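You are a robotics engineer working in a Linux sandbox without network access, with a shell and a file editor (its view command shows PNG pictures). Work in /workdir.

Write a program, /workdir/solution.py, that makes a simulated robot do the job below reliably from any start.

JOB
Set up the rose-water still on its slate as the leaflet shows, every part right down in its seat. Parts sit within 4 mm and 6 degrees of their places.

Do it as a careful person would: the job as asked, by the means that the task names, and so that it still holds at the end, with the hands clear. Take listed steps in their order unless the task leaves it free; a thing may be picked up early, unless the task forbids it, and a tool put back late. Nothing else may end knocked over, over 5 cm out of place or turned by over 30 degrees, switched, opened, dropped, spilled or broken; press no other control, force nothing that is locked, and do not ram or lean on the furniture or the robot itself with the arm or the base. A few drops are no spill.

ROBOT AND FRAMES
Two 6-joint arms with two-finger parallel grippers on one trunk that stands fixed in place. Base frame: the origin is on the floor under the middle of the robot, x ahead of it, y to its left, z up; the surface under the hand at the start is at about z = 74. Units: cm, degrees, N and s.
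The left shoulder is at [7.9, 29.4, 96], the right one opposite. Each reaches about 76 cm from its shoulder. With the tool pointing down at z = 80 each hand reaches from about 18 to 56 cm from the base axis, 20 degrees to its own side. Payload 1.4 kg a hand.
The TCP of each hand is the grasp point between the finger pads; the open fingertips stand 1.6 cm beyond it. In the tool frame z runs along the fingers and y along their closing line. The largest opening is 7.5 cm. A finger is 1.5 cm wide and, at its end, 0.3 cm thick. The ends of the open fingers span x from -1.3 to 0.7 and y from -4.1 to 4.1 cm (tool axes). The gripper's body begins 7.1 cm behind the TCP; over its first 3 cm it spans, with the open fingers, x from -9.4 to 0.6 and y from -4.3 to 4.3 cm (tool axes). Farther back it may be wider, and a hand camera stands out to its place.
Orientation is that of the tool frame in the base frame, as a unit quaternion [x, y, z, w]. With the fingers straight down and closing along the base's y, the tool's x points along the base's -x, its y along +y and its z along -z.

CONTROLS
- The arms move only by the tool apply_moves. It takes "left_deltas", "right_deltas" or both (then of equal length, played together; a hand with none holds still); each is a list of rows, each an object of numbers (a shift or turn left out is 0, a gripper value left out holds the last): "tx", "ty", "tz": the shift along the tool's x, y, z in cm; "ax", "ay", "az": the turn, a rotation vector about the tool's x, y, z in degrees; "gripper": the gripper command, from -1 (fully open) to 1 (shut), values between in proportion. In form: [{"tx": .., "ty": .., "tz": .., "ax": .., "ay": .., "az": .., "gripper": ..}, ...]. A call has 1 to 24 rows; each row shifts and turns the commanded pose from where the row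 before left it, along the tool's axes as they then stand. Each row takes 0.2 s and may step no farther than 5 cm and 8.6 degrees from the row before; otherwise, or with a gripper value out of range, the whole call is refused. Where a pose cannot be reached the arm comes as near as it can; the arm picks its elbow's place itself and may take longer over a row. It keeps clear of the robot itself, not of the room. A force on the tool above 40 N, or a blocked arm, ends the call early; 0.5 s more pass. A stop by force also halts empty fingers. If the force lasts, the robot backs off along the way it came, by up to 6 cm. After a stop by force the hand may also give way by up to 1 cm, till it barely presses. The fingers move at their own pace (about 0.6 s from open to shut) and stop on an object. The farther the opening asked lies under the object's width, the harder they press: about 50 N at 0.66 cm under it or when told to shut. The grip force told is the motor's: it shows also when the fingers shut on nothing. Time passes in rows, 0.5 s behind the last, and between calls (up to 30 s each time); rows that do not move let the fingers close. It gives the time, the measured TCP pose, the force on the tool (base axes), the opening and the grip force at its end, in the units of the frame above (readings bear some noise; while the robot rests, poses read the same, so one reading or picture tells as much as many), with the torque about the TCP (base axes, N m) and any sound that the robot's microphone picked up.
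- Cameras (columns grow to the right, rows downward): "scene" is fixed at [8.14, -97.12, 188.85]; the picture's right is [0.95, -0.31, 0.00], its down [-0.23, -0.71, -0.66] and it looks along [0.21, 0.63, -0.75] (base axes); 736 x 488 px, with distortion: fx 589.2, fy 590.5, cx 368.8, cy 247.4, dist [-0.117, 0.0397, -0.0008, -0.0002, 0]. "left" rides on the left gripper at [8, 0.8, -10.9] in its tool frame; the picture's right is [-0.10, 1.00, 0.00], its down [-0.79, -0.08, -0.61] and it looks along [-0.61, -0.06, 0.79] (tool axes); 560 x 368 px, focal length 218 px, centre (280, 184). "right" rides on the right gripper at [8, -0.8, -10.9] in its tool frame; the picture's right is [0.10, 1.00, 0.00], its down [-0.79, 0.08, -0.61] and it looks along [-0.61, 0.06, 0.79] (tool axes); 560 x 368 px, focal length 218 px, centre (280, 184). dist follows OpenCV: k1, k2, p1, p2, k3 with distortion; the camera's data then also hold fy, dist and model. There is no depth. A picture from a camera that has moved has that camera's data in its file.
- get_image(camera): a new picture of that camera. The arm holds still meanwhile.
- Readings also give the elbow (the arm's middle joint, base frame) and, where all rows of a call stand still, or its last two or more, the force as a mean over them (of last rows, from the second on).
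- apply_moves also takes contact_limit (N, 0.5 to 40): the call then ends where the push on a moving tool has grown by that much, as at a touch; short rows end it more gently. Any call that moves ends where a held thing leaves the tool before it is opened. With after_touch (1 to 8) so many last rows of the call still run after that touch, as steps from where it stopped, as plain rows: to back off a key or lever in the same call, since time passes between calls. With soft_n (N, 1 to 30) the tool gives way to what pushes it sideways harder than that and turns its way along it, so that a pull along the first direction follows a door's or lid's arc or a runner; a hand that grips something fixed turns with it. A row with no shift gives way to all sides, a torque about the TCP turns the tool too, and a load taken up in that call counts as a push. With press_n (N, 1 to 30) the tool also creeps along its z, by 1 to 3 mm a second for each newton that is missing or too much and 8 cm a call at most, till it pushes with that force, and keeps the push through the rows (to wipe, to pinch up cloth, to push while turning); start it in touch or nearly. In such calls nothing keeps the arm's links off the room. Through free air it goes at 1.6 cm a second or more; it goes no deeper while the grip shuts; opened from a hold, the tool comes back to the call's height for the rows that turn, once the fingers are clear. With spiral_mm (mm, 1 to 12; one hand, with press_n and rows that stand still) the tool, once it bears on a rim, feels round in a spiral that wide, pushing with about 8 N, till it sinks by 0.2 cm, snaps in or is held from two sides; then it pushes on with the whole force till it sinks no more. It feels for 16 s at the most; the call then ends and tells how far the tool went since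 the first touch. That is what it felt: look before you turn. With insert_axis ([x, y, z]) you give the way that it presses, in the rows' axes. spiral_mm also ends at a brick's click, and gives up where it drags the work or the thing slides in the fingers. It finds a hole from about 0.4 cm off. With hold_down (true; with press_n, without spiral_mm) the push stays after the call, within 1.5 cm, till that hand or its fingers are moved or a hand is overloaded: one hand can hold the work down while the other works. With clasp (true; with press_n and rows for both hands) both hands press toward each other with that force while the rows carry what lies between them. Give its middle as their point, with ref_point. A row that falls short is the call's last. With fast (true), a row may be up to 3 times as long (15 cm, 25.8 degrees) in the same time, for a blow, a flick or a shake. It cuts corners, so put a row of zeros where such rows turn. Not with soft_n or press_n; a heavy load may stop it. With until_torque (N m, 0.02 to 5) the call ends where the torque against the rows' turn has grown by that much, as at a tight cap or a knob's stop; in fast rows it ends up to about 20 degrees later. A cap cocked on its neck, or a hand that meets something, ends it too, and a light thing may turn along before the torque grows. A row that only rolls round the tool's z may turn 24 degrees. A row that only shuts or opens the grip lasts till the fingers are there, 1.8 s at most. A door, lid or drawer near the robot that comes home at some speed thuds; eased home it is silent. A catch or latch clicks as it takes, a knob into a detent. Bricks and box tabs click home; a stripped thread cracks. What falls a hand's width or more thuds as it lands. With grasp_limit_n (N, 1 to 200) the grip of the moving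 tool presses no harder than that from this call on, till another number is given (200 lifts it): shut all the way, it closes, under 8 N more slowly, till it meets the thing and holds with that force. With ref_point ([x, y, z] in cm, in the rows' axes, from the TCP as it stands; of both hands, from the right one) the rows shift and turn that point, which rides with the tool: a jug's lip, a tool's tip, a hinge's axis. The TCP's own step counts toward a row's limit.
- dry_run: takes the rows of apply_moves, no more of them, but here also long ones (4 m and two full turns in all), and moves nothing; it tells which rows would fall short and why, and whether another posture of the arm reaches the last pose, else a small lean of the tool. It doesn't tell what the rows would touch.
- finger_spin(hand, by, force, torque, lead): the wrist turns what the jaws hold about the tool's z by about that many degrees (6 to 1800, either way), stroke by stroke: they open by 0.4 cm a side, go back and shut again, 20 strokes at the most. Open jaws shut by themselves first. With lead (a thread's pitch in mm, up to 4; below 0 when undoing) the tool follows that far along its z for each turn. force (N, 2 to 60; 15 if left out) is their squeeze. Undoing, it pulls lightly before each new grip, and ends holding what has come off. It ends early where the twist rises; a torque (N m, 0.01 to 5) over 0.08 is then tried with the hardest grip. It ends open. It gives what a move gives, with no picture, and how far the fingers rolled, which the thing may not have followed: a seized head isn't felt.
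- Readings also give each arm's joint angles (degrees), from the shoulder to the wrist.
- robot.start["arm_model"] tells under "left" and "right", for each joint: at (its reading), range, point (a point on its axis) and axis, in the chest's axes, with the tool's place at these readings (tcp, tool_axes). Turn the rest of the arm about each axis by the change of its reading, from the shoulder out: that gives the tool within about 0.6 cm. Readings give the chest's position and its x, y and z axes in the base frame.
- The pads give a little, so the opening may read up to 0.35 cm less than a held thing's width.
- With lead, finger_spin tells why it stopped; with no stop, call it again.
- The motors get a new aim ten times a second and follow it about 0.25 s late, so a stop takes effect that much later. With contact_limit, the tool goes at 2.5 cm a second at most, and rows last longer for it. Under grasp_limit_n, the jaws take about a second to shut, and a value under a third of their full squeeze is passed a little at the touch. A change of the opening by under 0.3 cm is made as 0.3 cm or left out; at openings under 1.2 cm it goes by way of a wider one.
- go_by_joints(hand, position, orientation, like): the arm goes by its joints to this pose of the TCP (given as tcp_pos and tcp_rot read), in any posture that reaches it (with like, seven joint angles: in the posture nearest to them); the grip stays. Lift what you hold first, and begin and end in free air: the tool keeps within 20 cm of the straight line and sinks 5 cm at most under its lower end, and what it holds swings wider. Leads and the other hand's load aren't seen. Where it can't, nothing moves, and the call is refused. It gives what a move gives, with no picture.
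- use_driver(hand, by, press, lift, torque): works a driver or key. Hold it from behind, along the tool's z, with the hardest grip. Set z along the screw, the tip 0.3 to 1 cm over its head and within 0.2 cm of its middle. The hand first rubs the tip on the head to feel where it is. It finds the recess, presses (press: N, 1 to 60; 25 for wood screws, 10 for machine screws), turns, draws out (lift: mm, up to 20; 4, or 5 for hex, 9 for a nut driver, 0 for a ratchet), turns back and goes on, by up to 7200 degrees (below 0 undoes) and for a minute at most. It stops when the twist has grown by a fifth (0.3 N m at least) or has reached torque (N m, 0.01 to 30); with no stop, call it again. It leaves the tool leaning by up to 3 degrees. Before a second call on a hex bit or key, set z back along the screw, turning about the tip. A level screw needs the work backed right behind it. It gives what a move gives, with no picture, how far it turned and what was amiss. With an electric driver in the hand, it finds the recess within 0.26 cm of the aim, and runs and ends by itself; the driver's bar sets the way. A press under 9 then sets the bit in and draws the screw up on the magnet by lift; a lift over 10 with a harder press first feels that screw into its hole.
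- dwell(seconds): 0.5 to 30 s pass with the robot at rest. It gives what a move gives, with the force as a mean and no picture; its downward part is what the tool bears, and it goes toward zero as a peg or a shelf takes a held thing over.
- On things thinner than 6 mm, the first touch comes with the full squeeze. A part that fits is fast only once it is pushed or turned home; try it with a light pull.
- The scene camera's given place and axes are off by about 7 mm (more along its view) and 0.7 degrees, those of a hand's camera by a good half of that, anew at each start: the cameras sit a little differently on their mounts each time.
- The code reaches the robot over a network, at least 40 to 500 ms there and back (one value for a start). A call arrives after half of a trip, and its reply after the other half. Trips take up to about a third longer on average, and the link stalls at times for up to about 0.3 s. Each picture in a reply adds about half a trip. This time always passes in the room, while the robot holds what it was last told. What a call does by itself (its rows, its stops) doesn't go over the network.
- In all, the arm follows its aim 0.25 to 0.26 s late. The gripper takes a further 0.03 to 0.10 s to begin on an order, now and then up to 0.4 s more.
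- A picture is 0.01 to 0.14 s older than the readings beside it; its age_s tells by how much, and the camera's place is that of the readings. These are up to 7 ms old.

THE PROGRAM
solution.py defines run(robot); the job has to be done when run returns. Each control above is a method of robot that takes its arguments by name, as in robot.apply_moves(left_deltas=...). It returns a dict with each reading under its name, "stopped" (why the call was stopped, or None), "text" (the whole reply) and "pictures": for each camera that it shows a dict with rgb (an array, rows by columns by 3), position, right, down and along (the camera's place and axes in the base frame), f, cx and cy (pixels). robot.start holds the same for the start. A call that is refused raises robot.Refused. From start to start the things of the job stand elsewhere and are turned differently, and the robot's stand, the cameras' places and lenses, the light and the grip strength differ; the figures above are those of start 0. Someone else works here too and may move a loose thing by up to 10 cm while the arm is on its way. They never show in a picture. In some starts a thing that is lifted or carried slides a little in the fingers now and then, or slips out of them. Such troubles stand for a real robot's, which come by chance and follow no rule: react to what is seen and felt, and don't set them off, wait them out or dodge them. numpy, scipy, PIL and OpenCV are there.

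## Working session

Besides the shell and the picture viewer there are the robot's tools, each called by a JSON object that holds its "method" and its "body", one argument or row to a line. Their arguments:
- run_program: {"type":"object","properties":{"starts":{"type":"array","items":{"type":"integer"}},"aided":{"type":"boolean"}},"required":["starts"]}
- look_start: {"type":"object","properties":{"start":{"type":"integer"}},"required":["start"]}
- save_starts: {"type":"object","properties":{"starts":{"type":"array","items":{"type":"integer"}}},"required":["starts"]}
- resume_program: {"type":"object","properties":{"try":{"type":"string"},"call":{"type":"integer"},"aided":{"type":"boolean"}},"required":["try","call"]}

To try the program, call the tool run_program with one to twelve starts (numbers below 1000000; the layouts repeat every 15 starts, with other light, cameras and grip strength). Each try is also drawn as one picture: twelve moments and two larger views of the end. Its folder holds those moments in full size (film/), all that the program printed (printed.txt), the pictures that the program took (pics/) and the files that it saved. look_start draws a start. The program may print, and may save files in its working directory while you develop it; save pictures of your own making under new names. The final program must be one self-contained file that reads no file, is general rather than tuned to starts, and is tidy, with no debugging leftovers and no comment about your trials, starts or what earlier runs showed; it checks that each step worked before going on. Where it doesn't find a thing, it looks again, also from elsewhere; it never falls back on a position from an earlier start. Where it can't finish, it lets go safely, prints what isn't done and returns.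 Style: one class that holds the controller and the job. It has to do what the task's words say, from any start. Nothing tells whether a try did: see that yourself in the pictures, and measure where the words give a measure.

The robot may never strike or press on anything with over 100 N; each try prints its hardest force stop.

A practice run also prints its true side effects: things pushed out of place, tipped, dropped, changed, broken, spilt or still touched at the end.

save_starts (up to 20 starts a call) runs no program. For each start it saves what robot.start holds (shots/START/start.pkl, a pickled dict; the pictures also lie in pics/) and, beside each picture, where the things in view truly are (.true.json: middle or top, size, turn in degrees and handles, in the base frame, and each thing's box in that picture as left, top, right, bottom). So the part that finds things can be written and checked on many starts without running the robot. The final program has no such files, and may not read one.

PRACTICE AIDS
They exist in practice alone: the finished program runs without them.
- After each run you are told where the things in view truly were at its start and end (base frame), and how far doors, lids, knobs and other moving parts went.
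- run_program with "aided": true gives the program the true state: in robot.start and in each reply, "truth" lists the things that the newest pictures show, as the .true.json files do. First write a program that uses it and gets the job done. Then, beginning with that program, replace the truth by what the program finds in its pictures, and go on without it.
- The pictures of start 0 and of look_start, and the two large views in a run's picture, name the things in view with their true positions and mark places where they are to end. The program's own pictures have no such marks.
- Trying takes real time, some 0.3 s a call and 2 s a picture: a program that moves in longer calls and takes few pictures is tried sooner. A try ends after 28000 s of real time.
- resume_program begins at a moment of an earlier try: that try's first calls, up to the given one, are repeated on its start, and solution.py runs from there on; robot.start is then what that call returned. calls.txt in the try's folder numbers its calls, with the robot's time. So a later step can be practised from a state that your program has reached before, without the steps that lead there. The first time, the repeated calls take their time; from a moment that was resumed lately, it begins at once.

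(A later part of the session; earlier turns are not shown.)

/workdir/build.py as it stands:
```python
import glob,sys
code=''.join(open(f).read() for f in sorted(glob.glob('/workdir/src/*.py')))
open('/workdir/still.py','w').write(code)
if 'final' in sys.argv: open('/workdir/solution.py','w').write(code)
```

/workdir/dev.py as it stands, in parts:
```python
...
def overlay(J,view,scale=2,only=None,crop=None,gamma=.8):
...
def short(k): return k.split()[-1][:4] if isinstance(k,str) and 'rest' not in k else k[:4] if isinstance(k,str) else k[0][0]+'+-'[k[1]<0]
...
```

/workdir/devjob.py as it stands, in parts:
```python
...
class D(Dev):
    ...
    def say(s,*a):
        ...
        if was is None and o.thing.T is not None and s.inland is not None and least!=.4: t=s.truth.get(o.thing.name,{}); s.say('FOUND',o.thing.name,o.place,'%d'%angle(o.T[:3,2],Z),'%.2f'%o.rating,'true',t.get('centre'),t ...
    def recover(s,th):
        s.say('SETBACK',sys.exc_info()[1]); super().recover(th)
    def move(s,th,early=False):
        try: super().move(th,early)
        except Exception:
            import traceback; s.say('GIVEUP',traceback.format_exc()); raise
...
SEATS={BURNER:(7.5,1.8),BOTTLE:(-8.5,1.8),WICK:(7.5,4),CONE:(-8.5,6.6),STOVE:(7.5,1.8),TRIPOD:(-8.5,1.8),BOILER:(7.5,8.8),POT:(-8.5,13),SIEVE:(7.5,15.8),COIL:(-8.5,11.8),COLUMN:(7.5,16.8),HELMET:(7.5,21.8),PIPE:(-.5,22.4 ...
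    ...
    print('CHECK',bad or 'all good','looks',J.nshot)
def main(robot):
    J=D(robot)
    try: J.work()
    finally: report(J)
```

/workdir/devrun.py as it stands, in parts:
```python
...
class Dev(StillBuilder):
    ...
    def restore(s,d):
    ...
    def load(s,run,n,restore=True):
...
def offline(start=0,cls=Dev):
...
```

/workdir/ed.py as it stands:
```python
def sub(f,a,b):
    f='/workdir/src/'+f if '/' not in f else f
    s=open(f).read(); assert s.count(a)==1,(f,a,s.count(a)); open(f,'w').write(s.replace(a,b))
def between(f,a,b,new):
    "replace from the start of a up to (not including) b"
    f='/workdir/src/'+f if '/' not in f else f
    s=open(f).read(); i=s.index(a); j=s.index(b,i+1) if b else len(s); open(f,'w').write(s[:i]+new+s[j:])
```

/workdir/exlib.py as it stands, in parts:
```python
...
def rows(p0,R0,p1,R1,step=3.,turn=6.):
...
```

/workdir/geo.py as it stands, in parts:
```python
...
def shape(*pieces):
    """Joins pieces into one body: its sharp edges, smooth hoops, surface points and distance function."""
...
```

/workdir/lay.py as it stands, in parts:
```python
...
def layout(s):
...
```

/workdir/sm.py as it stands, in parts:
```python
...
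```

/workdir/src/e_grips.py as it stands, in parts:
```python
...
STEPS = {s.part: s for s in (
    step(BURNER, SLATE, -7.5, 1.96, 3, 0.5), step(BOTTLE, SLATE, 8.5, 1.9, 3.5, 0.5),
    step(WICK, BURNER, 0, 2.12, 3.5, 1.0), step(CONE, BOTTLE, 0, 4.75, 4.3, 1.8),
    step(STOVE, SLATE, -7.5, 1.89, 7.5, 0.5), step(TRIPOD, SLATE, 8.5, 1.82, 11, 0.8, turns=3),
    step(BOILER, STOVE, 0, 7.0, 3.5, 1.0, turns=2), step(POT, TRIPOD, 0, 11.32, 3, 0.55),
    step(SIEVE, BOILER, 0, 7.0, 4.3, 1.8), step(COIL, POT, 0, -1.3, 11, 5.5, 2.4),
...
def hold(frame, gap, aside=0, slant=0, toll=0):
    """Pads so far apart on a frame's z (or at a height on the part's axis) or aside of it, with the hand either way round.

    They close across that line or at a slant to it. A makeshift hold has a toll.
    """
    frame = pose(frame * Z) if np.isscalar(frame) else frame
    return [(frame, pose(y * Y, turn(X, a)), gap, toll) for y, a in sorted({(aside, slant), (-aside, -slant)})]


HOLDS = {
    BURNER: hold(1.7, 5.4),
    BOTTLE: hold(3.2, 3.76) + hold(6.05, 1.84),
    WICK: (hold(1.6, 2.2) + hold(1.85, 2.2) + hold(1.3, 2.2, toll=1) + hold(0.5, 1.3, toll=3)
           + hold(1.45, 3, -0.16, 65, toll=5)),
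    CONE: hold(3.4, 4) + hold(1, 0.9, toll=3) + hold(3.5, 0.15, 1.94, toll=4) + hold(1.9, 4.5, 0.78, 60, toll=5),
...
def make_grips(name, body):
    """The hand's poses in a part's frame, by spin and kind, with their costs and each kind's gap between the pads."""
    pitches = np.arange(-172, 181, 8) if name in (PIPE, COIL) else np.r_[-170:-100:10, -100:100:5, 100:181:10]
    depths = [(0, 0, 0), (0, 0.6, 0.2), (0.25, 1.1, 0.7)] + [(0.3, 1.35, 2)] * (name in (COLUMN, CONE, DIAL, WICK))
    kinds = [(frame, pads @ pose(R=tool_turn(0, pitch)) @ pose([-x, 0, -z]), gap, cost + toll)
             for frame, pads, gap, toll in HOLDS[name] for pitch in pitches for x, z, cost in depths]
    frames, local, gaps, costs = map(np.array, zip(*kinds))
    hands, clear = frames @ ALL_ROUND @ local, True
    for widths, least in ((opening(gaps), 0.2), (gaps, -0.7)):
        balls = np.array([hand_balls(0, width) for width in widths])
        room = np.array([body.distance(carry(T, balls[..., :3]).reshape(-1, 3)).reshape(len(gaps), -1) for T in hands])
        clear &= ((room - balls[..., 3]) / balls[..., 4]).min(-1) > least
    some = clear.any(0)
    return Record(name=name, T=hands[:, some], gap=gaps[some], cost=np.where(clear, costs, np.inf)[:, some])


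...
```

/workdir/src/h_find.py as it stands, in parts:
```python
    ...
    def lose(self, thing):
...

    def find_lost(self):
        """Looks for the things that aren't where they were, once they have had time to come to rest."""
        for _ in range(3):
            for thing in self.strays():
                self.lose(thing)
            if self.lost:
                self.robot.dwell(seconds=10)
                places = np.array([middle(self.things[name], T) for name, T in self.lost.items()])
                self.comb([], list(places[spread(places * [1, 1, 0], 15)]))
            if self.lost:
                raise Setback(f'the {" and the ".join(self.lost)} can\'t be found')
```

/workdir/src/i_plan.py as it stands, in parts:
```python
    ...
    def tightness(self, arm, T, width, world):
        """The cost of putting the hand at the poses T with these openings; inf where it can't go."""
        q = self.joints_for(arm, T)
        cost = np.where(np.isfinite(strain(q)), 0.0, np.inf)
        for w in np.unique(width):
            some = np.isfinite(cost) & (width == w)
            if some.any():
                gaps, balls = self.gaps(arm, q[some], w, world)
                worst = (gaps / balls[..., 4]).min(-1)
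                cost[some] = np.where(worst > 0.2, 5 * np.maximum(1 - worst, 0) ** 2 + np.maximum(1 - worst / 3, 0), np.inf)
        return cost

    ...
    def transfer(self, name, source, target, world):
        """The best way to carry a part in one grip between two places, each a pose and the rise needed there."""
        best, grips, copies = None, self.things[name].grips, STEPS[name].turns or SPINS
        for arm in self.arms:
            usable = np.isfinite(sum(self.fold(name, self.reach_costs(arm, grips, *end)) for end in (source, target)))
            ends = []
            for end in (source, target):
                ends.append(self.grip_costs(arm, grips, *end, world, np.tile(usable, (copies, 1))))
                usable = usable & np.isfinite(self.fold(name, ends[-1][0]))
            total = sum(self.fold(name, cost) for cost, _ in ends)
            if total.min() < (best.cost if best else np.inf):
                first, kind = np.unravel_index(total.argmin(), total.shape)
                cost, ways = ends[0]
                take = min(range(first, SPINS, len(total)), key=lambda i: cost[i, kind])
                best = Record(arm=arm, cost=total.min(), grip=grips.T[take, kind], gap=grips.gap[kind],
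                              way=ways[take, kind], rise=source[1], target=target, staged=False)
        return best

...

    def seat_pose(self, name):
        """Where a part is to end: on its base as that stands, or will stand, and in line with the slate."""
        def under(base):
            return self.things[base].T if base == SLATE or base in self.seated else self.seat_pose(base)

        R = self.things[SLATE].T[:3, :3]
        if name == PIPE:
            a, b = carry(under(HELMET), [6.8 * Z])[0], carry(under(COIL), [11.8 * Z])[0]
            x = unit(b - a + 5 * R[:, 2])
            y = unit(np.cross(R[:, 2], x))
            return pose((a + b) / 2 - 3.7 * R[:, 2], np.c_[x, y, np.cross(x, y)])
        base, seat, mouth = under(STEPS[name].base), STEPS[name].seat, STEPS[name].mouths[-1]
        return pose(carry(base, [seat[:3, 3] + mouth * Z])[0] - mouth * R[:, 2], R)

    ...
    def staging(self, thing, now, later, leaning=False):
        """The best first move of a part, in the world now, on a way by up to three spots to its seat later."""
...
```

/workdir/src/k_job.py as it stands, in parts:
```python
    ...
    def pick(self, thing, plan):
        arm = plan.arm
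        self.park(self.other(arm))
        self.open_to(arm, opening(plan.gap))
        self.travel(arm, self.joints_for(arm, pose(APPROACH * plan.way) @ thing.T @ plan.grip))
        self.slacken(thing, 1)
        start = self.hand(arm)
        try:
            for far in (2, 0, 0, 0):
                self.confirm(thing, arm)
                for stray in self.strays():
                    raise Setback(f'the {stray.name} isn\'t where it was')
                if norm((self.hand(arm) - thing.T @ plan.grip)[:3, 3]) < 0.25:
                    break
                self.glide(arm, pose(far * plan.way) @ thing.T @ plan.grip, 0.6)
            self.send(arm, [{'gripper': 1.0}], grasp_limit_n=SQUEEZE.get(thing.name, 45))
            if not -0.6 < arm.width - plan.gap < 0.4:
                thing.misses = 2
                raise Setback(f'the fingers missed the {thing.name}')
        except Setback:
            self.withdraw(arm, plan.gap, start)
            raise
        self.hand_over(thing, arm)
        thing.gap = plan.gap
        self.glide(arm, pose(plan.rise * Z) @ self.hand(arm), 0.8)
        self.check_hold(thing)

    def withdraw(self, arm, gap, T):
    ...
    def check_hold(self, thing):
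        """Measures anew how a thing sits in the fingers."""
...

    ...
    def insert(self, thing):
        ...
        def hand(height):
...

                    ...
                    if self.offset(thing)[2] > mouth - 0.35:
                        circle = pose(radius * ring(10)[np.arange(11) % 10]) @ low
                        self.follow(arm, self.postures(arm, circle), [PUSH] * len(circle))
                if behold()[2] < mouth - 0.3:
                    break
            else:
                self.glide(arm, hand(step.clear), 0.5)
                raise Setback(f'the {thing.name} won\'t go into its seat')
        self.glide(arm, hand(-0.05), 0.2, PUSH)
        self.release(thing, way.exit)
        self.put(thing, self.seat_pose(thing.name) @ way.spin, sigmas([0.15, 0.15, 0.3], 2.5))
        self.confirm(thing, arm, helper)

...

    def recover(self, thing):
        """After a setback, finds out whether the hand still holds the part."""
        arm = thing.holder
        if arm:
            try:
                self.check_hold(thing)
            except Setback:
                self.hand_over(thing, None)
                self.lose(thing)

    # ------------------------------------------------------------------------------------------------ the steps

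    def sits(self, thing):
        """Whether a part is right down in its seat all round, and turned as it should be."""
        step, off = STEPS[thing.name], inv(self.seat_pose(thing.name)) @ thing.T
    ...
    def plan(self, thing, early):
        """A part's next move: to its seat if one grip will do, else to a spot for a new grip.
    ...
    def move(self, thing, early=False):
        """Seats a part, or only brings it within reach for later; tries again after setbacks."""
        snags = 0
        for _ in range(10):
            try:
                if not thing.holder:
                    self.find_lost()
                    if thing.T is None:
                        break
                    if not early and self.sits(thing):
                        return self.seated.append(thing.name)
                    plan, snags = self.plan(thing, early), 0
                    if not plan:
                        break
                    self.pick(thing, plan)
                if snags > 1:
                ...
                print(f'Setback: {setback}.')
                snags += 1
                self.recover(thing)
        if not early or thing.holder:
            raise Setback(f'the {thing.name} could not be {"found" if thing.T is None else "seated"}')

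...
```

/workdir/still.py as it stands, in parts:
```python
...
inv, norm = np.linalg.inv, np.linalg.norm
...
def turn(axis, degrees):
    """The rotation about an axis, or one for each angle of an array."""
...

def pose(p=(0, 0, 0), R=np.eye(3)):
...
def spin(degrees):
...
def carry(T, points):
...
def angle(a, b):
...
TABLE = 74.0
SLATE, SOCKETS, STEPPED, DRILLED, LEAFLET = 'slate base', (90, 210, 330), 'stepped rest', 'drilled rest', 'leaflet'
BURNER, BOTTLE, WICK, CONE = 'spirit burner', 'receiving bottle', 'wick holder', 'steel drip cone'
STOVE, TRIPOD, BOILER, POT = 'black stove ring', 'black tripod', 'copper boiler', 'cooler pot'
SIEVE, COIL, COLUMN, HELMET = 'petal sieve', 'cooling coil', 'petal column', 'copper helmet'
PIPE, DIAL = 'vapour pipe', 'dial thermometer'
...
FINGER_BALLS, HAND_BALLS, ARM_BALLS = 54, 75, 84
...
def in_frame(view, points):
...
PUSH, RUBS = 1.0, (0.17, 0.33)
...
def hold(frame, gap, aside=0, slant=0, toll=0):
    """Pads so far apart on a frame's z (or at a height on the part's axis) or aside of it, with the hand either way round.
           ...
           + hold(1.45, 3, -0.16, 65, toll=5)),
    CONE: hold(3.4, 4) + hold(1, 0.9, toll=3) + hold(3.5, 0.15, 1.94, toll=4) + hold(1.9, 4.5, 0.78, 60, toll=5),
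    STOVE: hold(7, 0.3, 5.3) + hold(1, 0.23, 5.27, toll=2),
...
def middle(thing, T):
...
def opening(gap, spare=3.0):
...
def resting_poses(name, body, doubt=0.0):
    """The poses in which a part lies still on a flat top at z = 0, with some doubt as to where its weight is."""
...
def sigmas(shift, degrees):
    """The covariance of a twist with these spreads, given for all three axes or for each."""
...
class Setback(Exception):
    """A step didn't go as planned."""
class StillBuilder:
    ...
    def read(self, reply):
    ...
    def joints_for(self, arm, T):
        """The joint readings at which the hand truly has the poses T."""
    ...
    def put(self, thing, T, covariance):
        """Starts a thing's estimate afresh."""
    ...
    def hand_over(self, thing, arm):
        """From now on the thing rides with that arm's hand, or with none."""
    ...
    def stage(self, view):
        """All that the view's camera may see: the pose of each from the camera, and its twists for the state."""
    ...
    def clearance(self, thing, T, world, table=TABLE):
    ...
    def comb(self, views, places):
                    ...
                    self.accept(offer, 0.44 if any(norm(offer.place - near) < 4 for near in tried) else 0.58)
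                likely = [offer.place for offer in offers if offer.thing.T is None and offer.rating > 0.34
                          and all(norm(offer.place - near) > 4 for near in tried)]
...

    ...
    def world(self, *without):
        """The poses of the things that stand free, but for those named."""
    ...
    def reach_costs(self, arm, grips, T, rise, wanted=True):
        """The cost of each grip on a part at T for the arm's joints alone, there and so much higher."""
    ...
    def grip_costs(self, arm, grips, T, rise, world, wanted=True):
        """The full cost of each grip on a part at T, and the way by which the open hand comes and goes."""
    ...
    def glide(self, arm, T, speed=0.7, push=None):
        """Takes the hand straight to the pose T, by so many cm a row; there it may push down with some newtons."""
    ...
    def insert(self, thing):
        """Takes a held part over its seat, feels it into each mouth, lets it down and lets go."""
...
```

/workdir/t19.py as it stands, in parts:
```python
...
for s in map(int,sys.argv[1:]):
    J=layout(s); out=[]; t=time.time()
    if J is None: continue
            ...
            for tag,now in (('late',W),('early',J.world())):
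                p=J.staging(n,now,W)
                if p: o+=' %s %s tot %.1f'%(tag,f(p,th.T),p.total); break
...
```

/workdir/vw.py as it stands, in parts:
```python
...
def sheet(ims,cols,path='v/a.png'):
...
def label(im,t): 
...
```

View /workdir/v/a.png

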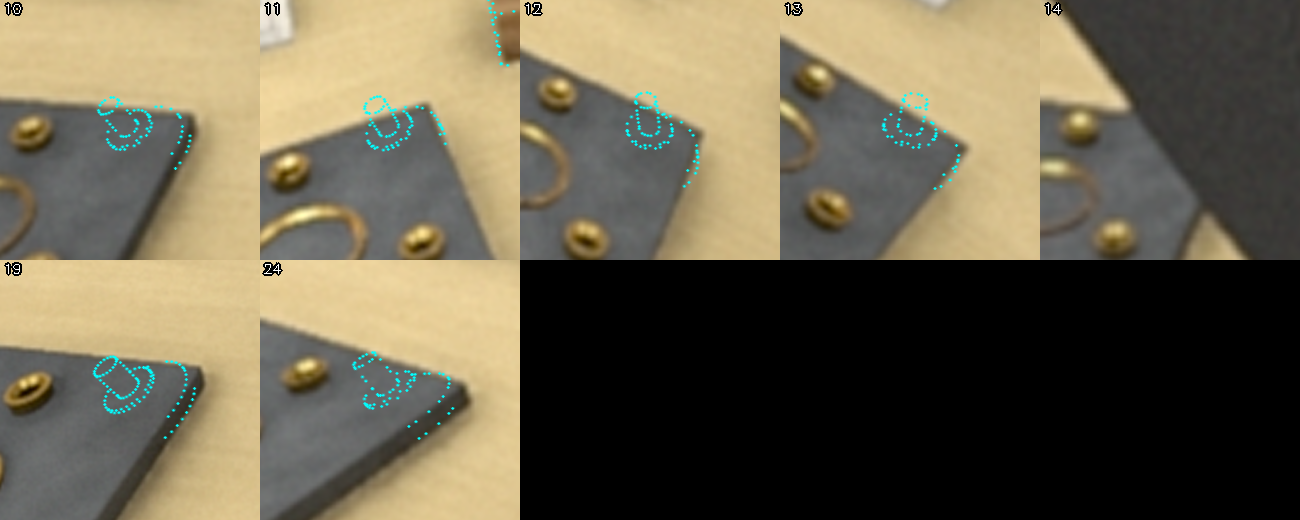

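```bash
cd /workdir && cat > /tmp/e4.py <<'EOF'
import sys; sys.path.insert(0,'/workdir')
from ed import *
sub('h_find.py','offer.rating > 0.34','offer.rating > 0.15')
sub('e_grips.py',"    CONE: hold(3.4, 4) + hold(1, 0.9, toll=3) + hold(3.5, 0.15, 1.94, toll=4) + hold(1.9, 4.5, 0.78, 60, toll=5),",
"""    CONE: (hold(3.4, 4) + hold(1, 0.9, toll=3) + hold(3.5, 0.15, 1.94, toll=4) + hold(1.9, 4.5, 0.78, 60, toll=5)
           + hold(3, 1.7, 1.4, 90, toll=9) + hold(3, 1.9, 1.3, 110, toll=9) + hold(3, 2.1, 1.2, 70, toll=9)),""")
EOF
python3 /tmp/e4.py && python3 build.py && cat > /tmp/t.py <<'EOF'
import sys; sys.path.insert(0,'/workdir')
from lay import *
import still
J=offline(8); J.restore(pickle.load(open('/tmp/l8.pkl','rb'))); th=J.things[CONE]; R=resting_poses(CONE,th.body)[1]
print(J.x[42:48])
for h in (-110,-100,-90,-80):
    T=pose([76.1,-39.6,TABLE])@spin(h)@pose(-middle(th,R)*[1,1,0])@R
    while J.clearance(th,T,J.world(CONE),0)<0: T=pose(.05*X)@T
    th.T=T; arm=J.arms[1]; g=th.grips
    c=J.reach_costs(arm,g,T,4); f=J.grip_costs(arm,g,T,4,J.world())[0]
    print(h,middle(th,T),{float(k):(int(np.isfinite(c[:,g.gap==k]).sum()),int(np.isfinite(f[:,g.gap==k]).sum())) for k in np.unique(g.gap)})
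    H=(T@g.T)[np.isfinite(c)]; w=np.broadcast_to(opening(g.gap),c.shape)[np.isfinite(c)]; rows=[]
    for Hh,ww in zip(H,w):
        gaps,balls=J.gaps(arm,J.joints_for(arm,Hh[None]),ww,J.world()); k=(gaps/balls[...,4])[0].argmin(); rows.append((gaps[0,k],k,ww,Hh))
    for gp,k,ww,Hh in sorted(rows,key=lambda r:-r[0])[:4]: print('   gap %.2f ball %d w %.1f'%(gp,k,ww),Hh[:3,3],'pitch %d'%angle(Hh[:3,2],-Z),'y',Hh[:3,1])
EOF
python3 /tmp/t.py
```

```text
[-0.48  0.12  0.21 -0.01 -0.01  0.01]
-110 [ 76.9  -39.6   75.27] {0.15: (21, 0), 0.9: (0, 0), 1.7: (2, 0), 1.9: (29, 3), 4.0: (0, 0), 4.5: (0, 0)}
   gap 0.23 ball 28 w 4.9 [ 75.85 -39.5   77.86] pitch 60 y [ 0.34  0.93 -0.13]
   gap 0.21 ball 28 w 4.9 [ 76.03 -39.58  77.69] pitch 60 y [ 0.34  0.93 -0.13]
   gap 0.17 ball 28 w 4.9 [ 75.63 -39.48  77.86] pitch 59 y [ 0.28  0.95 -0.13]
   gap 0.01 ball 28 w 4.9 [ 75.8  -39.56  77.69] pitch 59 y [ 0.28  0.95 -0.13]
-100 [ 76.65 -39.6   75.27] {0.15: (9, 0), 0.9: (0, 0), 1.7: (20, 0), 1.9: (35, 0), 4.0: (0, 0), 4.5: (0, 0)}
   gap 0.08 ball 28 w 4.9 [ 75.82 -39.67  77.82] pitch 61 y [ 0.23  0.96 -0.13]
   gap 0.07 ball 28 w 4.9 [ 76.05 -39.66  77.75] pitch 62 y [ 0.29  0.95 -0.15]
   gap -0.01 ball 28 w 4.9 [ 75.79 -39.74  77.69] pitch 60 y [ 0.17  0.98 -0.13]
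   gap -0.06 ball 28 w 4.9 [ 76.01 -39.73  77.66] pitch 61 y [ 0.23  0.96 -0.13]
-90 [ 76.45 -39.6   75.27] {0.15: (0, 0), 0.9: (0, 0), 1.7: (40, 0), 1.9: (38, 0), 4.0: (0, 0), 4.5: (0, 0)}
   gap 0.06 ball 28 w 4.9 [ 76.34 -39.71  77.59] pitch 60 y [ 0.22  0.96 -0.2 ]
   gap -0.03 ball 28 w 4.9 [ 76.15 -39.73  77.73] pitch 58 y [ 0.17  0.97 -0.17]
   gap -0.04 ball 28 w 4.9 [ 76.33 -39.79  77.56] pitch 58 y [ 0.17  0.97 -0.17]
   gap -0.06 ball 28 w 4.9 [ 75.86 -39.76  77.75] pitch 62 y [ 0.12  0.98 -0.15]
-80 [ 76.2  -39.6   75.27] {0.15: (0, 0), 0.9: (0, 0), 1.7: (63, 0), 1.9: (36, 0), 4.0: (0, 0), 4.5: (1, 0)}
   gap -0.22 ball 28 w 4.9 [ 76.12 -39.81  77.56] pitch 58 y [-0.    0.99 -0.17]
   gap -0.22 ball 22 w 4.9 [ 75.93 -39.78  77.73] pitch 58 y [-0.    0.99 -0.17]
   gap -0.27 ball 22 w 4.9 [ 75.45 -39.94  77.82] pitch 61 y [-0.11  0.98 -0.13]
   gap -0.30 ball 28 w 4.9 [ 76.12 -39.73  77.59] pitch 60 y [ 0.05  0.98 -0.2 ]
```

```bash
cd /workdir && cat > /tmp/e5.py <<'EOF'
import sys; sys.path.insert(0,'/workdir')
from ed import *
sub('e_grips.py',"           + hold(3, 1.7, 1.4, 90, toll=9) + hold(3, 1.9, 1.3, 110, toll=9) + hold(3, 2.1, 1.2, 70, toll=9)),","           + hold(3, 1.9, 1.3, 110, toll=9)),")
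sub('e_grips.py',"""gap, cost + toll)
             for frame, pads, gap, toll in HOLDS[name] for pitch in pitches for x, z, cost in depths]
    frames, local, gaps, costs = map(np.array, zip(*kinds))""","""gap, cost + toll, toll > 4)
             for frame, pads, gap, toll in HOLDS[name] for pitch in pitches for x, z, cost in depths]
    frames, local, gaps, costs, rough = map(np.array, zip(*kinds))""")
sub('e_grips.py',"gap=gaps[some], cost=np.where(clear, costs, np.inf)[:, some])","gap=gaps[some], rough=rough[some],\n                  cost=np.where(clear, costs, np.inf)[:, some])")
sub('e_grips.py',"A makeshift hold has a toll.","A makeshift hold has a toll; one over 4 is so rough that\n    the part may shift as the pads close.")
sub('i_plan.py',"""                cost[some] = np.where(worst > 0.2, 5 * np.maximum(1 - worst, 0) ** 2 + np.maximum(1 - worst / 3, 0), np.inf)""",
"""                fits = (gaps > np.where(np.arange(ARM_BALLS) < FINGER_BALLS, -0.2, 0.2 * balls[..., 4])).all(-1)
                toll = 5 * np.maximum(1 - worst, 0) ** 2 + np.maximum(1 - worst / 3, 0) + 15 * (worst < 0.2)
                cost[some] = np.where(fits, toll, np.inf)""")
sub('i_plan.py','''with these openings; inf where it can't go."""''','''with these openings; at most its fingers may brush something."""''')
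sub('i_plan.py',"way=ways[take, kind], rise=source[1], target=target, staged=False)","rough=grips.rough[kind], way=ways[take, kind], rise=source[1], target=target, staged=False)")
sub('k_job.py',"if not -0.6 < arm.width - plan.gap < 0.4:","if abs(arm.width + 0.1 - plan.gap) > 0.5 + 0.9 * plan.rough:")
sub('k_job.py',"        thing.gap = plan.gap\n","        thing.gap = min(plan.gap, arm.width + 0.4)\n")
sub('k_job.py',"""        self.check_hold(thing)
        for height, speed, push""","""        if thing.misses < 2:
            self.check_hold(thing)
        for height, speed, push""")
between('k_job.py',"    def recover(","    # ------------------------------------------------------------------------------------------------ the steps",'''    def recover(self, thing):
        """After a setback, finds out whether the hand still holds a part; if it can't tell how, it lays it down."""
        arm = thing.holder
        self.read(self.robot.dwell(seconds=0.5))
        try:
            self.check_hold(thing)
        except Setback:
            thing.misses = 2
            if arm.width > 0.35:
                return self.put_aside(thing)
            self.hand_over(thing, None)
            self.lose(thing)

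''')
sub('k_job.py',"""        for _ in range(10):
            try:
                if not thing.holder:""","""        for _ in range(15):
            try:
                if thing.holder:
                    self.recover(thing)
                if not thing.holder:""")
sub('k_job.py',"""                snags += 1
                self.recover(thing)
""","""                snags += 1
""")
sub('h_find.py',"""            if self.lost:
                raise Setback(""","""            for name in set(self.lost) - set(STEPS):
                self.put(self.things[name], self.lost.pop(name), sigmas(0.3, 1))
            if self.lost:
                raise Setback(""")
sub('/workdir/devjob.py',"""    def recover(s,th):
        s.say('SETBACK',sys.exc_info()[1]); super().recover(th)
""","""    def recover(s,th):
        s.say('RECOVER width',th.holder.width); super().recover(th)
    def put_aside(s,th):
        s.say('ASIDE',th.name,th.misses); super().put_aside(th)
""")
sub('/workdir/devjob.py',"""def main(robot):
    J=D(robot)
""","""def hook(J):
    import still
    def p(*a):
        print(*a); J.say(a[0].replace('Setback:','SETBACK'))
    still.print=p; return J
def main(robot):
    J=hook(D(robot))
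""")
EOF
python3 /tmp/e5.py && python3 build.py && python3 /tmp/t.py | grep -v gap; cat > t37.py <<'EOF'
"stack drift: estimate against truth"
from devjob import *
J=offline(0)
for run in sorted(sum([glob.glob('/workdir/runs/%s*'%a) for a in sys.argv[1:]],[])):
    fs=sorted(glob.glob(run+'/snap/[0-9]*.pkl')); tr={}
    for f in fs[-45:]:
        d=pickle.load(open(f,'rb'))
        for o in d['truth'] or []: tr[o['name']]=o
    J.restore(d['state']); S=J.things[SLATE].T; St=tr[SLATE]; R=turn(Z,St['yaw']+90); out=[]
    for n in (STOVE,BOILER,COLUMN,HELMET,DIAL,POT,COIL):
        th=J.things[n]
        if th.T is None or th.holder or n not in tr: continue
        y,z=SEATS[n]; e=carry(inv(S),[middle(th,th.T)])[0]; e=turn(Z,-90)@(e-[-y,0,0]); t=R.T@(np.r_[tr[n]['centre'][:2],0]-np.r_[St['centre'][:2],0])-[0,y,0]
        out.append('%s %d,%d/%d,%d'%(short(n),*np.round(e[:2]*100),*np.round(t[:2]*100)))
    print(run[-2:],' '.join(out))
EOF
python3 t37.py 021 020_start1 020_start21
```

```text
[-0.48  0.12  0.21 -0.01 -0.01  0.01]
-110 [ 76.9  -39.6   75.27] {0.15: (21, 1), 0.9: (0, 0), 1.9: (29, 7), 4.0: (0, 0), 4.5: (0, 0)}
-100 [ 76.65 -39.6   75.27] {0.15: (9, 0), 0.9: (0, 0), 1.9: (35, 5), 4.0: (0, 0), 4.5: (0, 0)}
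-90 [ 76.45 -39.6   75.27] {0.15: (0, 0), 0.9: (0, 0), 1.9: (38, 5), 4.0: (0, 0), 4.5: (0, 0)}
-80 [ 76.2  -39.6   75.27] {0.15: (0, 0), 0.9: (0, 0), 1.9: (36, 0), 4.0: (0, 0), 4.5: (1, 0)}
18 ring -5,-2/0,0 boil -3,5/0,0 colu 0,5/0,0 helm -1,-5/10,-10 pot 14,12/20,0 coil 9,11/20,0
19 ring 1,-12/10,0 boil 14,1/10,0 colu 20,6/10,0 helm 24,1/20,10 ther 32,0/30,20 pot -4,10/0,10 coil -22,15/0,10
21 ring -3,-9/10,0 boil 28,5/20,0 colu 38,3/30,0 helm 30,2/30,0 ther 38,4/40,10 pot 17,2/20,0 coil 10,7/20,0
24 ring 2,-1/10,0 boil 29,-3/20,0 colu 46,3/30,0 helm 51,0/40,0 ther 59,-1/50,0 pot -4,-3/0,-10 coil -11,-4/0,0
25 ring 1,-4/10,10 boil 19,4/20,10 colu 25,12/20,10 helm 22,4/20,10 ther 16,1/0,10 pot -9,7/-10,10 coil -8,7/0,0
26 ring -10,2/-10,10 boil -1,7/-10,20 colu 0,13/-10,20 helm -5,11/-20,20 ther -6,5/-20,20 pot -11,6/-10,0 coil -17,10/-10,10
27 ring 5,4/10,10 boil 15,24/10,20 colu 20,21/10,20 helm 18,22/20,30 ther 24,21/20,30 pot 5,12/10,10 coil 22,16/10,10
28 ring 9,1/10,10 boil 2,12/0,10 colu 2,16/0,10 helm -4,21/0,10 ther 7,21/10,10 pot 1,14/0,10 coil 0,11/10,10
29 ring -3,-10/0,0 boil 0,-6/0,-10 colu -1,-13/-10,-10 helm -7,-9/-20,0 ther -18,-9/-30,0 pot 6,1/10,0 coil 2,-5/10,0
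```

```bash
cd /workdir && cat > /tmp/e6.py <<'EOF'
import sys; sys.path.insert(0,'/workdir')
from ed import *
sub('i_plan.py','''    def seat_pose(self, name):
        """Where a part is to end: on its base as that stands, or will stand, and in line with the slate."""
        def under(base):
            return self.things[base].T if base == SLATE or base in self.seated else self.seat_pose(base)
''','''    def seat_pose(self, name, ideal=False):
        """Where a part is to end: in line with the slate, on its base as that stands, will stand or ideally would."""
        def under(base):
            return self.things[base].T if base == SLATE or base in self.seated and not ideal else self.seat_pose(base, ideal)
''')
sub('k_job.py','''        self.glide(arm, hand(-0.05), 0.2, PUSH)
''','''        centring = (self.seat_pose(thing.name, ideal=True) - self.seat_pose(thing.name))[:3, 3] * [1, 1, 0]
        self.glide(arm, pose(centring.clip(-0.2, 0.2)) @ hand(-0.05), 0.2, PUSH)
''')
sub('/workdir/t19.py','J.staging(n,now,W)','J.staging(th,now,W)')
sub('/workdir/t19.py',"J=layout(s); out","cv2.setNumThreads(1); J=layout(s); out")
EOF
python3 /tmp/e6.py && python3 build.py; export OMP_NUM_THREADS=1 OPENBLAS_NUM_THREADS=1; (timeout 550 python3 t19.py 0 1 2 3 4 5 6 > o1.txt 2>&1 & timeout 550 python3 t19.py 7 8 9 10 11 12 13 14  > o2.txt 2>&1; wait); cat o1.txt o2.txt; cat solution.py
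```

```text
0 49s THER(65,-4) early r3.1/45 tot 9.1
1 43s THER(67,-16) late r3.1/50 tot 9.0
2 42s THER(63,-49) late r2.4/40 tot 8.8
3 43s hold r3.6/50 | COIL(66,-42) late r1.6/52 tot 7.3
4 30s cone r5.9/54 | ther r7.0/59 | THER(74,-52) late r7.4/59 tot 13.6
5 69s COLU(68,-5) early r2.1/53 tot 6.7
6 20s 
8 11s hold ? | cone ?
9 35s ther l6.5/59 | THER(51,-23) late r1.5/45 tot 7.1
10 59s THER(69,-6) early r4.1/49 tot 10.7
11 31s colu l4.2/68 | THER(69,-23) late r3.1/55 tot 9.3
12 22s colu l3.7/68
13 21s hold r3.6/50 | colu l3.6/64
14 47s ther l9.5/59 | THER(54,-24) late r1.7/44 tot 7.3
import sys; sys.path.insert(0,'/workdir')
from devjob import *
def run(robot): main(robot)
```

{"method": "run_program", "body": {
  "starts": [23,20,22],
  "aided": true
}}

```text
start 23: the program ran to its end; ended at 625 s after 223 calls; force stops 0; side effects: none; picture: runs/022_start23/film.png
truly, at the start (base frame, cm): spirit burner middle [40.0, 17.7, 75.6], turned -115.0 degrees; wick holder middle [73.6, -22.6, 77.9], turned -101.0 degrees; black stove ring middle [69.1, 25.7, 78.0], turned -68.0 degrees; copper boiler middle [52.4, 43.4, 78.4], turned -86.0 degrees; petal sieve middle [53.7, 22.3, 75.4], turned 174.0 degrees; petal column middle [39.8, 42.3, 76.9], turned -164.0 degrees; copper helmet middle [40.2, 27.4, 77.4], turned -82.0 degrees; receiving bottle middle [39.4, -19.1, 77.3], turned 116.0 degrees; steel drip cone middle [76.1, -39.6, 75.3], turned 71.0 degrees; black tripod middle [46.0, -44.9, 79.9], turned 84.0 degrees; cooler pot middle [44.1, -30.1, 77.8], turned -76.0 degrees; cooling coil middle [59.0, -48.0, 79.9], turned -99.0 degrees; vapour pipe middle [40.0, 0.5, 79.7], turned -86.0 degrees; dial thermometer middle [48.5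, -10.5, 75.5], turned 76.0 degrees; stepped rest middle [40.0, 0.5, 77.4], turned -86.0 degrees; slate base middle [59.8, 0.0, 75.3], turned -90.0 degrees
truly, at the end (base frame, cm): spirit burner middle [59.8, 7.6, 77.4], turned -128.0 degrees; wick holder middle [59.7, 7.6, 79.4], turned -79.0 degrees; black stove ring middle [69.1, 25.7, 78.0], turned -68.0 degrees; copper boiler middle [52.4, 43.4, 78.4], turned -86.0 degrees; petal sieve middle [53.7, 22.3, 75.4], turned 174.0 degrees; petal column middle [39.8, 42.3, 76.9], turned -164.0 degrees; copper helmet middle [40.2, 27.4, 77.4], turned -82.0 degrees; receiving bottle middle [59.8, -8.5, 79.1], turned 121.0 degrees; steel drip cone middle [76.1, -39.6, 75.3], turned 71.0 degrees; black tripod middle [46.0, -44.9, 79.9], turned 84.0 degrees; cooler pot middle [44.1, -30.1, 77.8], turned -76.0 degrees; cooling coil middle [59.0, -48.0, 79.9], turned -99.0 degrees; vapour pipe middle [40.0, 0.5, 79.7], turned -86.0 degrees; dial thermometer middle [48.5, -10.5, 75.5], turned 76.0 degrees
Giving up: the steel drip cone could not be found.
Not seated: steel drip cone, black stove ring, black tripod, copper boiler, cooler pot, petal sieve, cooling coil, petal column, copper helmet, vapour pipe, dial thermometer.
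CHECK ['cone [ 16.3 -31.1  -8.7] tilt 62', 'ring [ 9.3 18.2 -1.8] tilt 0', 'trip [-13.8 -36.4  -1.8] tilt 0', 'boil [-7.4 35.9 -8.8] tilt 0', 'pot [-15.7 -21.6 -13. ] tilt 0', 'siev [ -6.1  14.8 -15.8] tilt 0', 'coil [ -0.8 -39.5 -11.8] tilt 0', 'colu [-20.   34.8 -16.8] tilt 0', 'helm [-19.6  19.9 -21.8] tilt 0', 'pipe [-19.8   1.  -21.8] tilt 0', 'ther [-11.3 -18.  -31. ] tilt 0'] looks 93

start 20: the program ran to its end; ended at 1108 s after 550 calls; force stops 0; side effects: none; picture: runs/022_start20/film.png
truly, at the start (base frame, cm): spirit burner middle [33.0, 28.2, 75.6], turned -164.0 degrees; wick holder middle [61.8, -32.0, 77.9], turned -90.0 degrees; black stove ring middle [60.4, 14.3, 78.0], turned -122.0 degrees; copper boiler middle [55.1, 41.1, 78.4], turned -120.0 degrees; petal sieve middle [33.0, 7.2, 75.4], turned -18.0 degrees; petal column middle [68.9, -6.4, 76.9], turned 148.0 degrees; copper helmet middle [42.7, 24.2, 77.4], turned 64.0 degrees; receiving bottle middle [35.9, -48.0, 77.3], turned -149.0 degrees; steel drip cone middle [54.0, -29.9, 75.9], turned 106.0 degrees; black tripod middle [49.3, -44.9, 79.9], turned 41.0 degrees; cooler pot middle [34.5, -32.2, 77.8], turned -82.0 degrees; cooling coil middle [72.4, -41.7, 79.9], turned -94.0 degrees; vapour pipe middle [36.6, -14.6, 79.7], turned -107.0 degrees; dial thermometer middle [69.6, -32.5, 75.5], turned 68.0 degrees; stepped rest middle [36.6, -14.6, 77.4], turned -107.0 degrees; slate base middle [54.8, -10.0, 75.3], turned -90.0 degrees
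truly, at the end (base frame, cm): spirit burner middle [54.8, -2.4, 77.4], turned -156.0 degrees; black stove ring middle [54.8, -2.5, 79.8], turned -135.0 degrees; copper boiler middle [54.8, -2.5, 87.2], turned -92.0 degrees; petal column middle [54.8, -2.4, 93.7], turned 156.0 degrees; copper helmet middle [54.7, -2.4, 99.2], turned 38.0 degrees; receiving bottle middle [54.8, -18.4, 79.1], turned -109.0 degrees; steel drip cone middle [55.0, -18.4, 82.5], turned 137.0 degrees; black tripod middle [54.9, -18.5, 81.7], turned 30.0 degrees; cooler pot middle [54.9, -18.5, 90.8], turned -68.0 degrees; cooling coil middle [54.9, -18.4, 91.7], turned -46.0 degrees; vapour pipe middle [54.8, -10.4, 101.5], turned -89.0 degrees; dial thermometer middle [54.7, -2.4, 106.6], turned 98.0 degrees; stepped rest middle [36.4, -14.7, 77.4], turned -107.0 degrees; drilled rest middle [61.8, -41.8, 75.7], turned -90.0 degrees
Setback: the left arm was stopped: stopped in row 7 (left hand): the held thing left the tool; the commanded pose is now the measured one.
The still is set up.
CHECK all good looks 218

start 22: the program ran to its end; ended at 570 s after 293 calls; force stops 0; side effects: none; picture: runs/022_start22/film.png
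truly, at the start (base frame, cm): spirit burner middle [36.0, 17.9, 75.6], turned 101.0 degrees; wick holder middle [61.8, -27.0, 77.9], turned -90.0 degrees; black stove ring middle [62.7, 22.6, 78.0], turned -140.0 degrees; copper boiler middle [48.3, 47.2, 78.4], turned 175.0 degrees; petal sieve middle [48.5, 21.5, 75.4], turned -95.0 degrees; petal column middle [66.9, 42.1, 76.9], turned -106.0 degrees; copper helmet middle [37.7, 31.0, 77.4], turned 159.0 degrees; receiving bottle middle [40.6, -20.1, 77.3], turned -20.0 degrees; steel drip cone middle [70.8, -25.3, 75.9], turned 109.0 degrees; black tripod middle [49.2, -45.7, 79.9], turned 29.0 degrees; cooler pot middle [47.2, -31.6, 77.8], turned -72.0 degrees; cooling coil middle [72.1, -51.0, 79.9], turned 27.0 degrees; vapour pipe middle [35.9, -3.9, 79.7], turned -77.0 degrees; dial thermometer middle [33.4, -33.7, 75.5], turned 46.0 degrees; drilled rest middle [61.8, -36.8, 75.7], turned -90.0 degrees
truly, at the end (base frame, cm): black stove ring middle [54.9, 2.5, 79.8], turned -144.0 degrees; copper boiler middle [54.9, 2.5, 87.2], turned 89.0 degrees; petal sieve middle [48.5, 21.5, 75.4], turned -95.0 degrees; petal column middle [66.9, 42.1, 76.9], turned -106.0 degrees; copper helmet middle [37.7, 31.0, 77.4], turned 159.0 degrees; receiving bottle middle [54.8, -13.4, 79.1], turned -10.0 degrees; steel drip cone middle [54.8, -13.3, 82.5], turned 140.0 degrees; black tripod middle [54.9, -13.5, 81.7], turned 30.0 degrees; cooler pot middle [41.6, -28.1, 77.8], turned -70.0 degrees; cooling coil middle [72.1, -51.0, 79.9], turned 27.0 degrees; vapour pipe middle [35.9, -3.9, 79.7], turned -77.0 degrees; dial thermometer middle [33.4, -33.7, 75.5], turned 46.0 degrees; drilled rest middle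 [61.8, -36.8, 75.7], turned -90.0 degrees
Setback: the left arm was stopped: stopped in row 5 (left hand): the held thing left the tool; the commanded pose is now the measured one.
Setback: the cooler pot isn't where it was.
Giving up: the cooler pot could not be seated.
Not seated: cooler pot, petal sieve, cooling coil, petal column, copper helmet, vapour pipe, dial thermometer.
CHECK ['pot [-13.2 -14.6 -13. ] tilt 0', 'siev [ -6.3  19.  -15.8] tilt 0', 'coil [ 17.3 -37.5 -11.8] tilt 0', 'colu [ 12.1  39.6 -16.8] tilt 0', 'helm [-17.1  28.5 -21.8] tilt 0', 'pipe [-18.9   1.6 -21.8] tilt 0', 'ther [-21.4 -36.2 -31. ] tilt 0'] looks 116
```

```bash
cd /workdir && python3 sm.py 022; echo; grep -n "SEARCH\|FOUND" runs/022_start23/log.txt | cut -c1-210 | head -24; echo; tail -32 runs/022_start22/log.txt | cut -c1-200
```

```text
022_start20 survey 140/0 colu:r2.1/53S burn:l1.4/40=12 bott:r0.3/45=13 hold:r2.7/50=12 cone:r0.8/39=12 LOSE-ther ring:l1.0/39 [the left arm was stopped: stopped in row 7 (left hand): the he@79] LOSE-stov ring:l0.9/35=12 trip:r0.3/30=13 boil:l1.9/43=13 pot:r0.5/30=13 siev:r1.4/45=12 coil:r1.2/52=17 colu:r1.2/45=13 helm:l0.9/49=12 pipe:r0.3/35=13 ther:r1.8/54=13
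022_start22 survey 136/0 burn:l1.0/44=12 bott:r0.3/44=13 hold:r2.9/51=13 cone:r1.7/49=12 ring:l0.9/34=13 trip:r0.3/35=12 boil:l1.5/43 [the left arm was stopped: stopped in row 5 (left hand): the he@93**] LOSE-boil boil:l1.4/44=12 pot:r0.6/29 [the cooler pot isn't where it was.@113] LOSE-pot GIVEUP
022_start23 survey 585/43 burn:l1.4/44=12 bott:r0.6/45=12 hold:r3.7/60=12 GIVEUP

1:SEARCH ['cone', 'hold'] hold[ 74.3 -22.2  77.9] t0 0.40/0.35 hold[ 73.6 -22.   78.6] t55 0.68/0.26 hold[ 73.4 -22.1  78.7] t50 0.68/0.25 hold[ 73.  -22.1  79.2] t28 0.58/0.26
5:SEARCH ['cone', 'hold'] hold[ 74.3 -22.2  77.9] t10 0.75/0.43 hold[ 74.2 -22.2  77.8] t0 0.40/0.51 hold[ 74.  -22.3  78.2] t56 0.76/0.31 hold[ 73.8 -22.1  78.3] t66 0.72/0.25
6:FOUND wick holder [ 74.23 -22.21  77.84] 0 0.51 true [73.6, -22.6, 77.9] 0
10:SEARCH ['cone'] cone[78.8 -3.1 76.7] t154 0.37/0.21 cone[54.  12.4 75.2] t62 0.25/0.22 cone[53.1 12.9 76.5] t129 0.35/0.16 cone[78.  -2.6 75.3] t62 0.25/0.18
12:SEARCH ['cone'] cone[54.6  0.2 75.3] t130 0.34/0.31 cone[79.7 -3.7 76.7] t142 0.36/0.23 cone[54.  12.4 75.3] t62 0.25/0.22 cone[81.3 28.  75.3] t62 0.24/0.19
16:SEARCH ['cone'] cone[81.8 -3.3 76.2] t179 0.28/0.35 cone[79.1 -1.6 75. ] t18 0.43/0.18 cone[80.2  5.7 75.1] t62 0.29/0.21 cone[79.2 -3.  76.6] t131 0.35/0.19
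17:SEARCH ['cone'] cone[79.5 -0.4 75. ] t62 0.27/0.21 cone[80.3  5.7 75. ] t62 0.29/0.20 cone[ 53.6 -12.8  75.6] t131 0.40/0.16 cone[78.  -2.1 75.7] t74 0.37/0.16
20:SEARCH ['cone'] cone[81.8 -3.3 76.2] t179 0.29/0.36 cone[80.   5.3 75.2] t62 0.30/0.20 cone[79.3 -3.5 76.4] t126 0.37/0.17 cone[78.  -0.9 75.4] t62 0.28/0.18
22:SEARCH ['cone'] cone[81.8 -3.3 76.2] t179 0.28/0.35 cone[79.8 -3.3 76.7] t144 0.37/0.26 cone[80.1  6.9 75.3] t62 0.30/0.20 cone[58.7  7.1 76.1] t118 0.37/0.15
25:SEARCH ['cone'] cone[80.   5.5 75.2] t62 0.29/0.22 cone[78.2 -0.6 75.3] t62 0.28/0.19 cone[53.2 12.9 76.4] t127 0.42/0.14 cone[79.5 -2.  75.3] t62 0.32/0.16
27:SEARCH ['cone'] cone[81.2 -1.3 77.5] t42 0.37/0.28 cone[80.2  5.  75.2] t62 0.29/0.18 cone[78.2 -0.6 75.3] t62 0.28/0.18 cone[ 53.4 -13.1  75.9] t131 0.37/0.14
29:SEARCH ['cone'] cone[80.1  5.1 75.3] t62 0.29/0.19 cone[78.3 -0.6 75.2] t62 0.28/0.19 cone[79.4 -1.9 75.2] t62 0.31/0.16 cone[ 53.7 -12.7  76.2] t139 0.39/0.12
31:SEARCH ['cone'] cone[81.9 -3.3 76.1] t179 0.28/0.33 cone[80.   5.5 75.2] t62 0.29/0.21 cone[78.2 -0.6 75.2] t62 0.28/0.19 cone[79.5 -2.  75.3] t62 0.31/0.16
35:SEARCH ['cone'] cone[81.9 -3.3 76.1] t179 0.28/0.26 cone[80.   5.5 75.2] t62 0.29/0.21 cone[53.1 12.  76.8] t129 0.41/0.15 cone[78.2 -0.6 75.3] t62 0.27/0.19
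39:SEARCH ['cone'] cone[54.1 12.9 75.2] t62 0.28/0.24 cone[80.   5.5 75.2] t62 0.29/0.21 cone[59.2  7.5 76.9] t148 0.40/0.16 cone[79.7  4.6 75.4] t43 0.37/0.16
43:SEARCH ['cone'] cone[80.4  6.8 75.1] t62 0.28/0.22 cone[79.1 -0.2 75.2] t62 0.29/0.20 cone[80.4 11.4 75.2] t62 0.32/0.18 cone[79.2 -3.5 76.7] t111 0.39/0.15
48:SEARCH ['cone'] cone[80.1  6.7 75.2] t62 0.28/0.22 cone[79.3 -0.2 75.1] t62 0.29/0.22 cone[54.2 12.8 75.1] t62 0.29/0.22 cone[78.6 -3.1 77.1] t130 0.37/0.18
51:SEARCH ['cone'] cone[54.2 12.8 75.1] t62 0.29/0.22 cone[78.9 -1.  75.2] t62 0.29/0.19 cone[80.5 11.4 75.2] t62 0.32/0.17 cone[ 55.3 -11.1  77. ] t41 0.37/0.15
56:SEARCH ['cone'] cone[54.2 12.7 75. ] t62 0.30/0.22 cone[79.3 -0.2 75.1] t62 0.29/0.22 cone[80.3  6.7 75.1] t62 0.29/0.21 cone[80.5 11.4 75.2] t62 0.32/0.16
60:SEARCH ['cone'] cone[79.3 -0.2 75.1] t62 0.29/0.22 cone[54.2 12.8 75.1] t62 0.30/0.22 cone[80.1  6.6 75.2] t62 0.29/0.21 cone[ 53.5 -12.7  75.7] t137 0.44/0.14
64:SEARCH ['cone'] cone[80.1  4.7 74.9] t29 0.38/0.21 cone[54.2 12.8 75.1] t62 0.30/0.22 cone[79.3 -0.2 75.1] t62 0.29/0.22 cone[80.5 10.7 75.4] t23 0.39/0.18

 look 105** l 0.52/193 off [-0.45  0.16  3.05] tilt 2.7 true c[54.6, 2.8, 90.3] foot 85.7 tilt 1
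 look 106 r 0.58/73 off [-0.54  0.08  3.21] tilt 2.7 true c[54.6, 2.7, 90.4] foot 85.7 tilt 1
  glide err [-0.03 -0.01 -0.22] 0.4 off [-0.08 -0.02  2.48] tilt 0.4
  glide err [-0.03  0.05 -0.13] 0.1 off [-0.02  0.07  1.67] tilt 0.2
 look 108** lr 0.52/198 0.59/75 off [0.06 0.14 1.59] tilt 0.3 true c[54.9, 2.7, 88.8] foot 84.2 tilt 1
  glide err [-0.06 -0.1   0.03] 0.1 off [-0.06 -0.08  1.33] tilt 0.1
  glide err [-0.04  0.13 -0.41] 0.4 off [-0.1   0.15  0.34] tilt 0.4
 look 110** lr 0.53/198 0.59/79 off [-0.11  0.15  0.23] tilt 0.4 true c[54.7, 2.6, 87.5] foot 83.0 tilt 1
  glide err [ 0.1  -0.13  0.14] 0.6 off [ 0.1  -0.15  0.09] tilt 0.5
  glide err [ 0.57 -0.11  0.87] 2.1 off [ 0.1  -0.15  0.09] tilt 0.5
 look 112** lr 0.55/221 0.63/89 off [ 0.13  0.   -0.07] tilt 0.7 true c[54.9, 2.5, 87.2] foot 82.8 tilt 0
DONE copper boiler off [ 0.13  0.   -0.07] tilt 0.7
PICK cooler pot right cost 0.6 pitch 29 staged 0 t=514
 look 113 r 0.07/198 0.04/196 0.04/170  true c[41.6, -28.1, 77.8] foot 74.0 tilt 0 pot:0.07/198 pot:0.04/196 pot:0.04/170
  glide err [ 0.    0.05 -0.02] 0.2 
SETBACK the cooler pot isn't where it was.
LOSE cooler pot [ 47.64 -31.75  74.1 ] [41.6, -28.1, 77.8]
 look 114 r  
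 look 115 r  
 look 116 r  
SEARCH ['pot'] pot[ 42.1 -28.2  77.8] t179 0.24/0.59 pot[ 42.  -28.2  78. ] t1 0.36/0.51 pot[ 42.1 -28.2  78. ] t89 0.32/0.21 pot[ 42.3 -28.2  77.9] t91 0.26/0.21
FOUND cooler pot [ 42.11 -28.18  77.83] 179 0.59 true [41.6, -28.1, 77.8] 0
GIVEUP Traceback (most recent call last):
  File "/workdir/devjob.py", line 29, in move
    try: super().move(th,early)
         ~~~~~~~~~~~~^^^^^^^^^^
  File "/workdir/still.py", line 1970, in move
    raise Setback(f'the {thing.name} could not be {"found" if thing.T is None else "seated"}')
still.Setback: the cooler pot could not be seated

Giving up: the cooler pot could not be seated.
Not seated: cooler pot, petal sieve, cooling coil, petal column, copper helmet, vapour pipe, dial thermometer.
```

```bash
cd /workdir && cat > t38.py <<'EOF'
"crops round a point, nearest views first: run a b x y z span count"
from devrun import *
J=offline(0); run='runs/'+sys.argv[1].replace('_','_start'); a,b=map(int,sys.argv[2:4]); c=np.array(list(map(float,sys.argv[4:7]))); ims=[]
for n in range(a,b+1):
    v=J.load(run,n); J.stage(v)
    if in_frame(v,carry(inv(v.T),[c]))[0]: d=v.T[:3,3]-c; ims.append((norm(d),vw.label(overlay(J,v,240,only=[],crop=(c,float(sys.argv[7]))),'%d %s d%d e%d'%(n,v.arm.name[0],norm(d),90-angle(d,Z)))))
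ims=[i for d,i in sorted(ims,key=lambda t:t[0])[:int(sys.argv[8])]]
vw.sheet(ims,min(6,len(ims)),sys.argv[9] if sys.argv[9:] else 'v/a.png')
EOF
python3 t38.py 022_23 10 60 76.7 -39.4 75.6 14 6 v/a1.png; python3 t38.py 022_22 111 116 42.1 -28.2 77.8 18 6 v/a2.png; python3 -c "
import cv2,numpy as np
a,b=cv2.imread('v/a1.png'),cv2.imread('v/a2.png'); w=max(a.shape[1],b.shape[1]); p=lambda i:np.pad(i,((0,0),(0,w-i.shape[1]),(0,0))); cv2.imwrite('v/a.png',np.vstack([p(a),p(b)]))"
```

```text
(no output)
```

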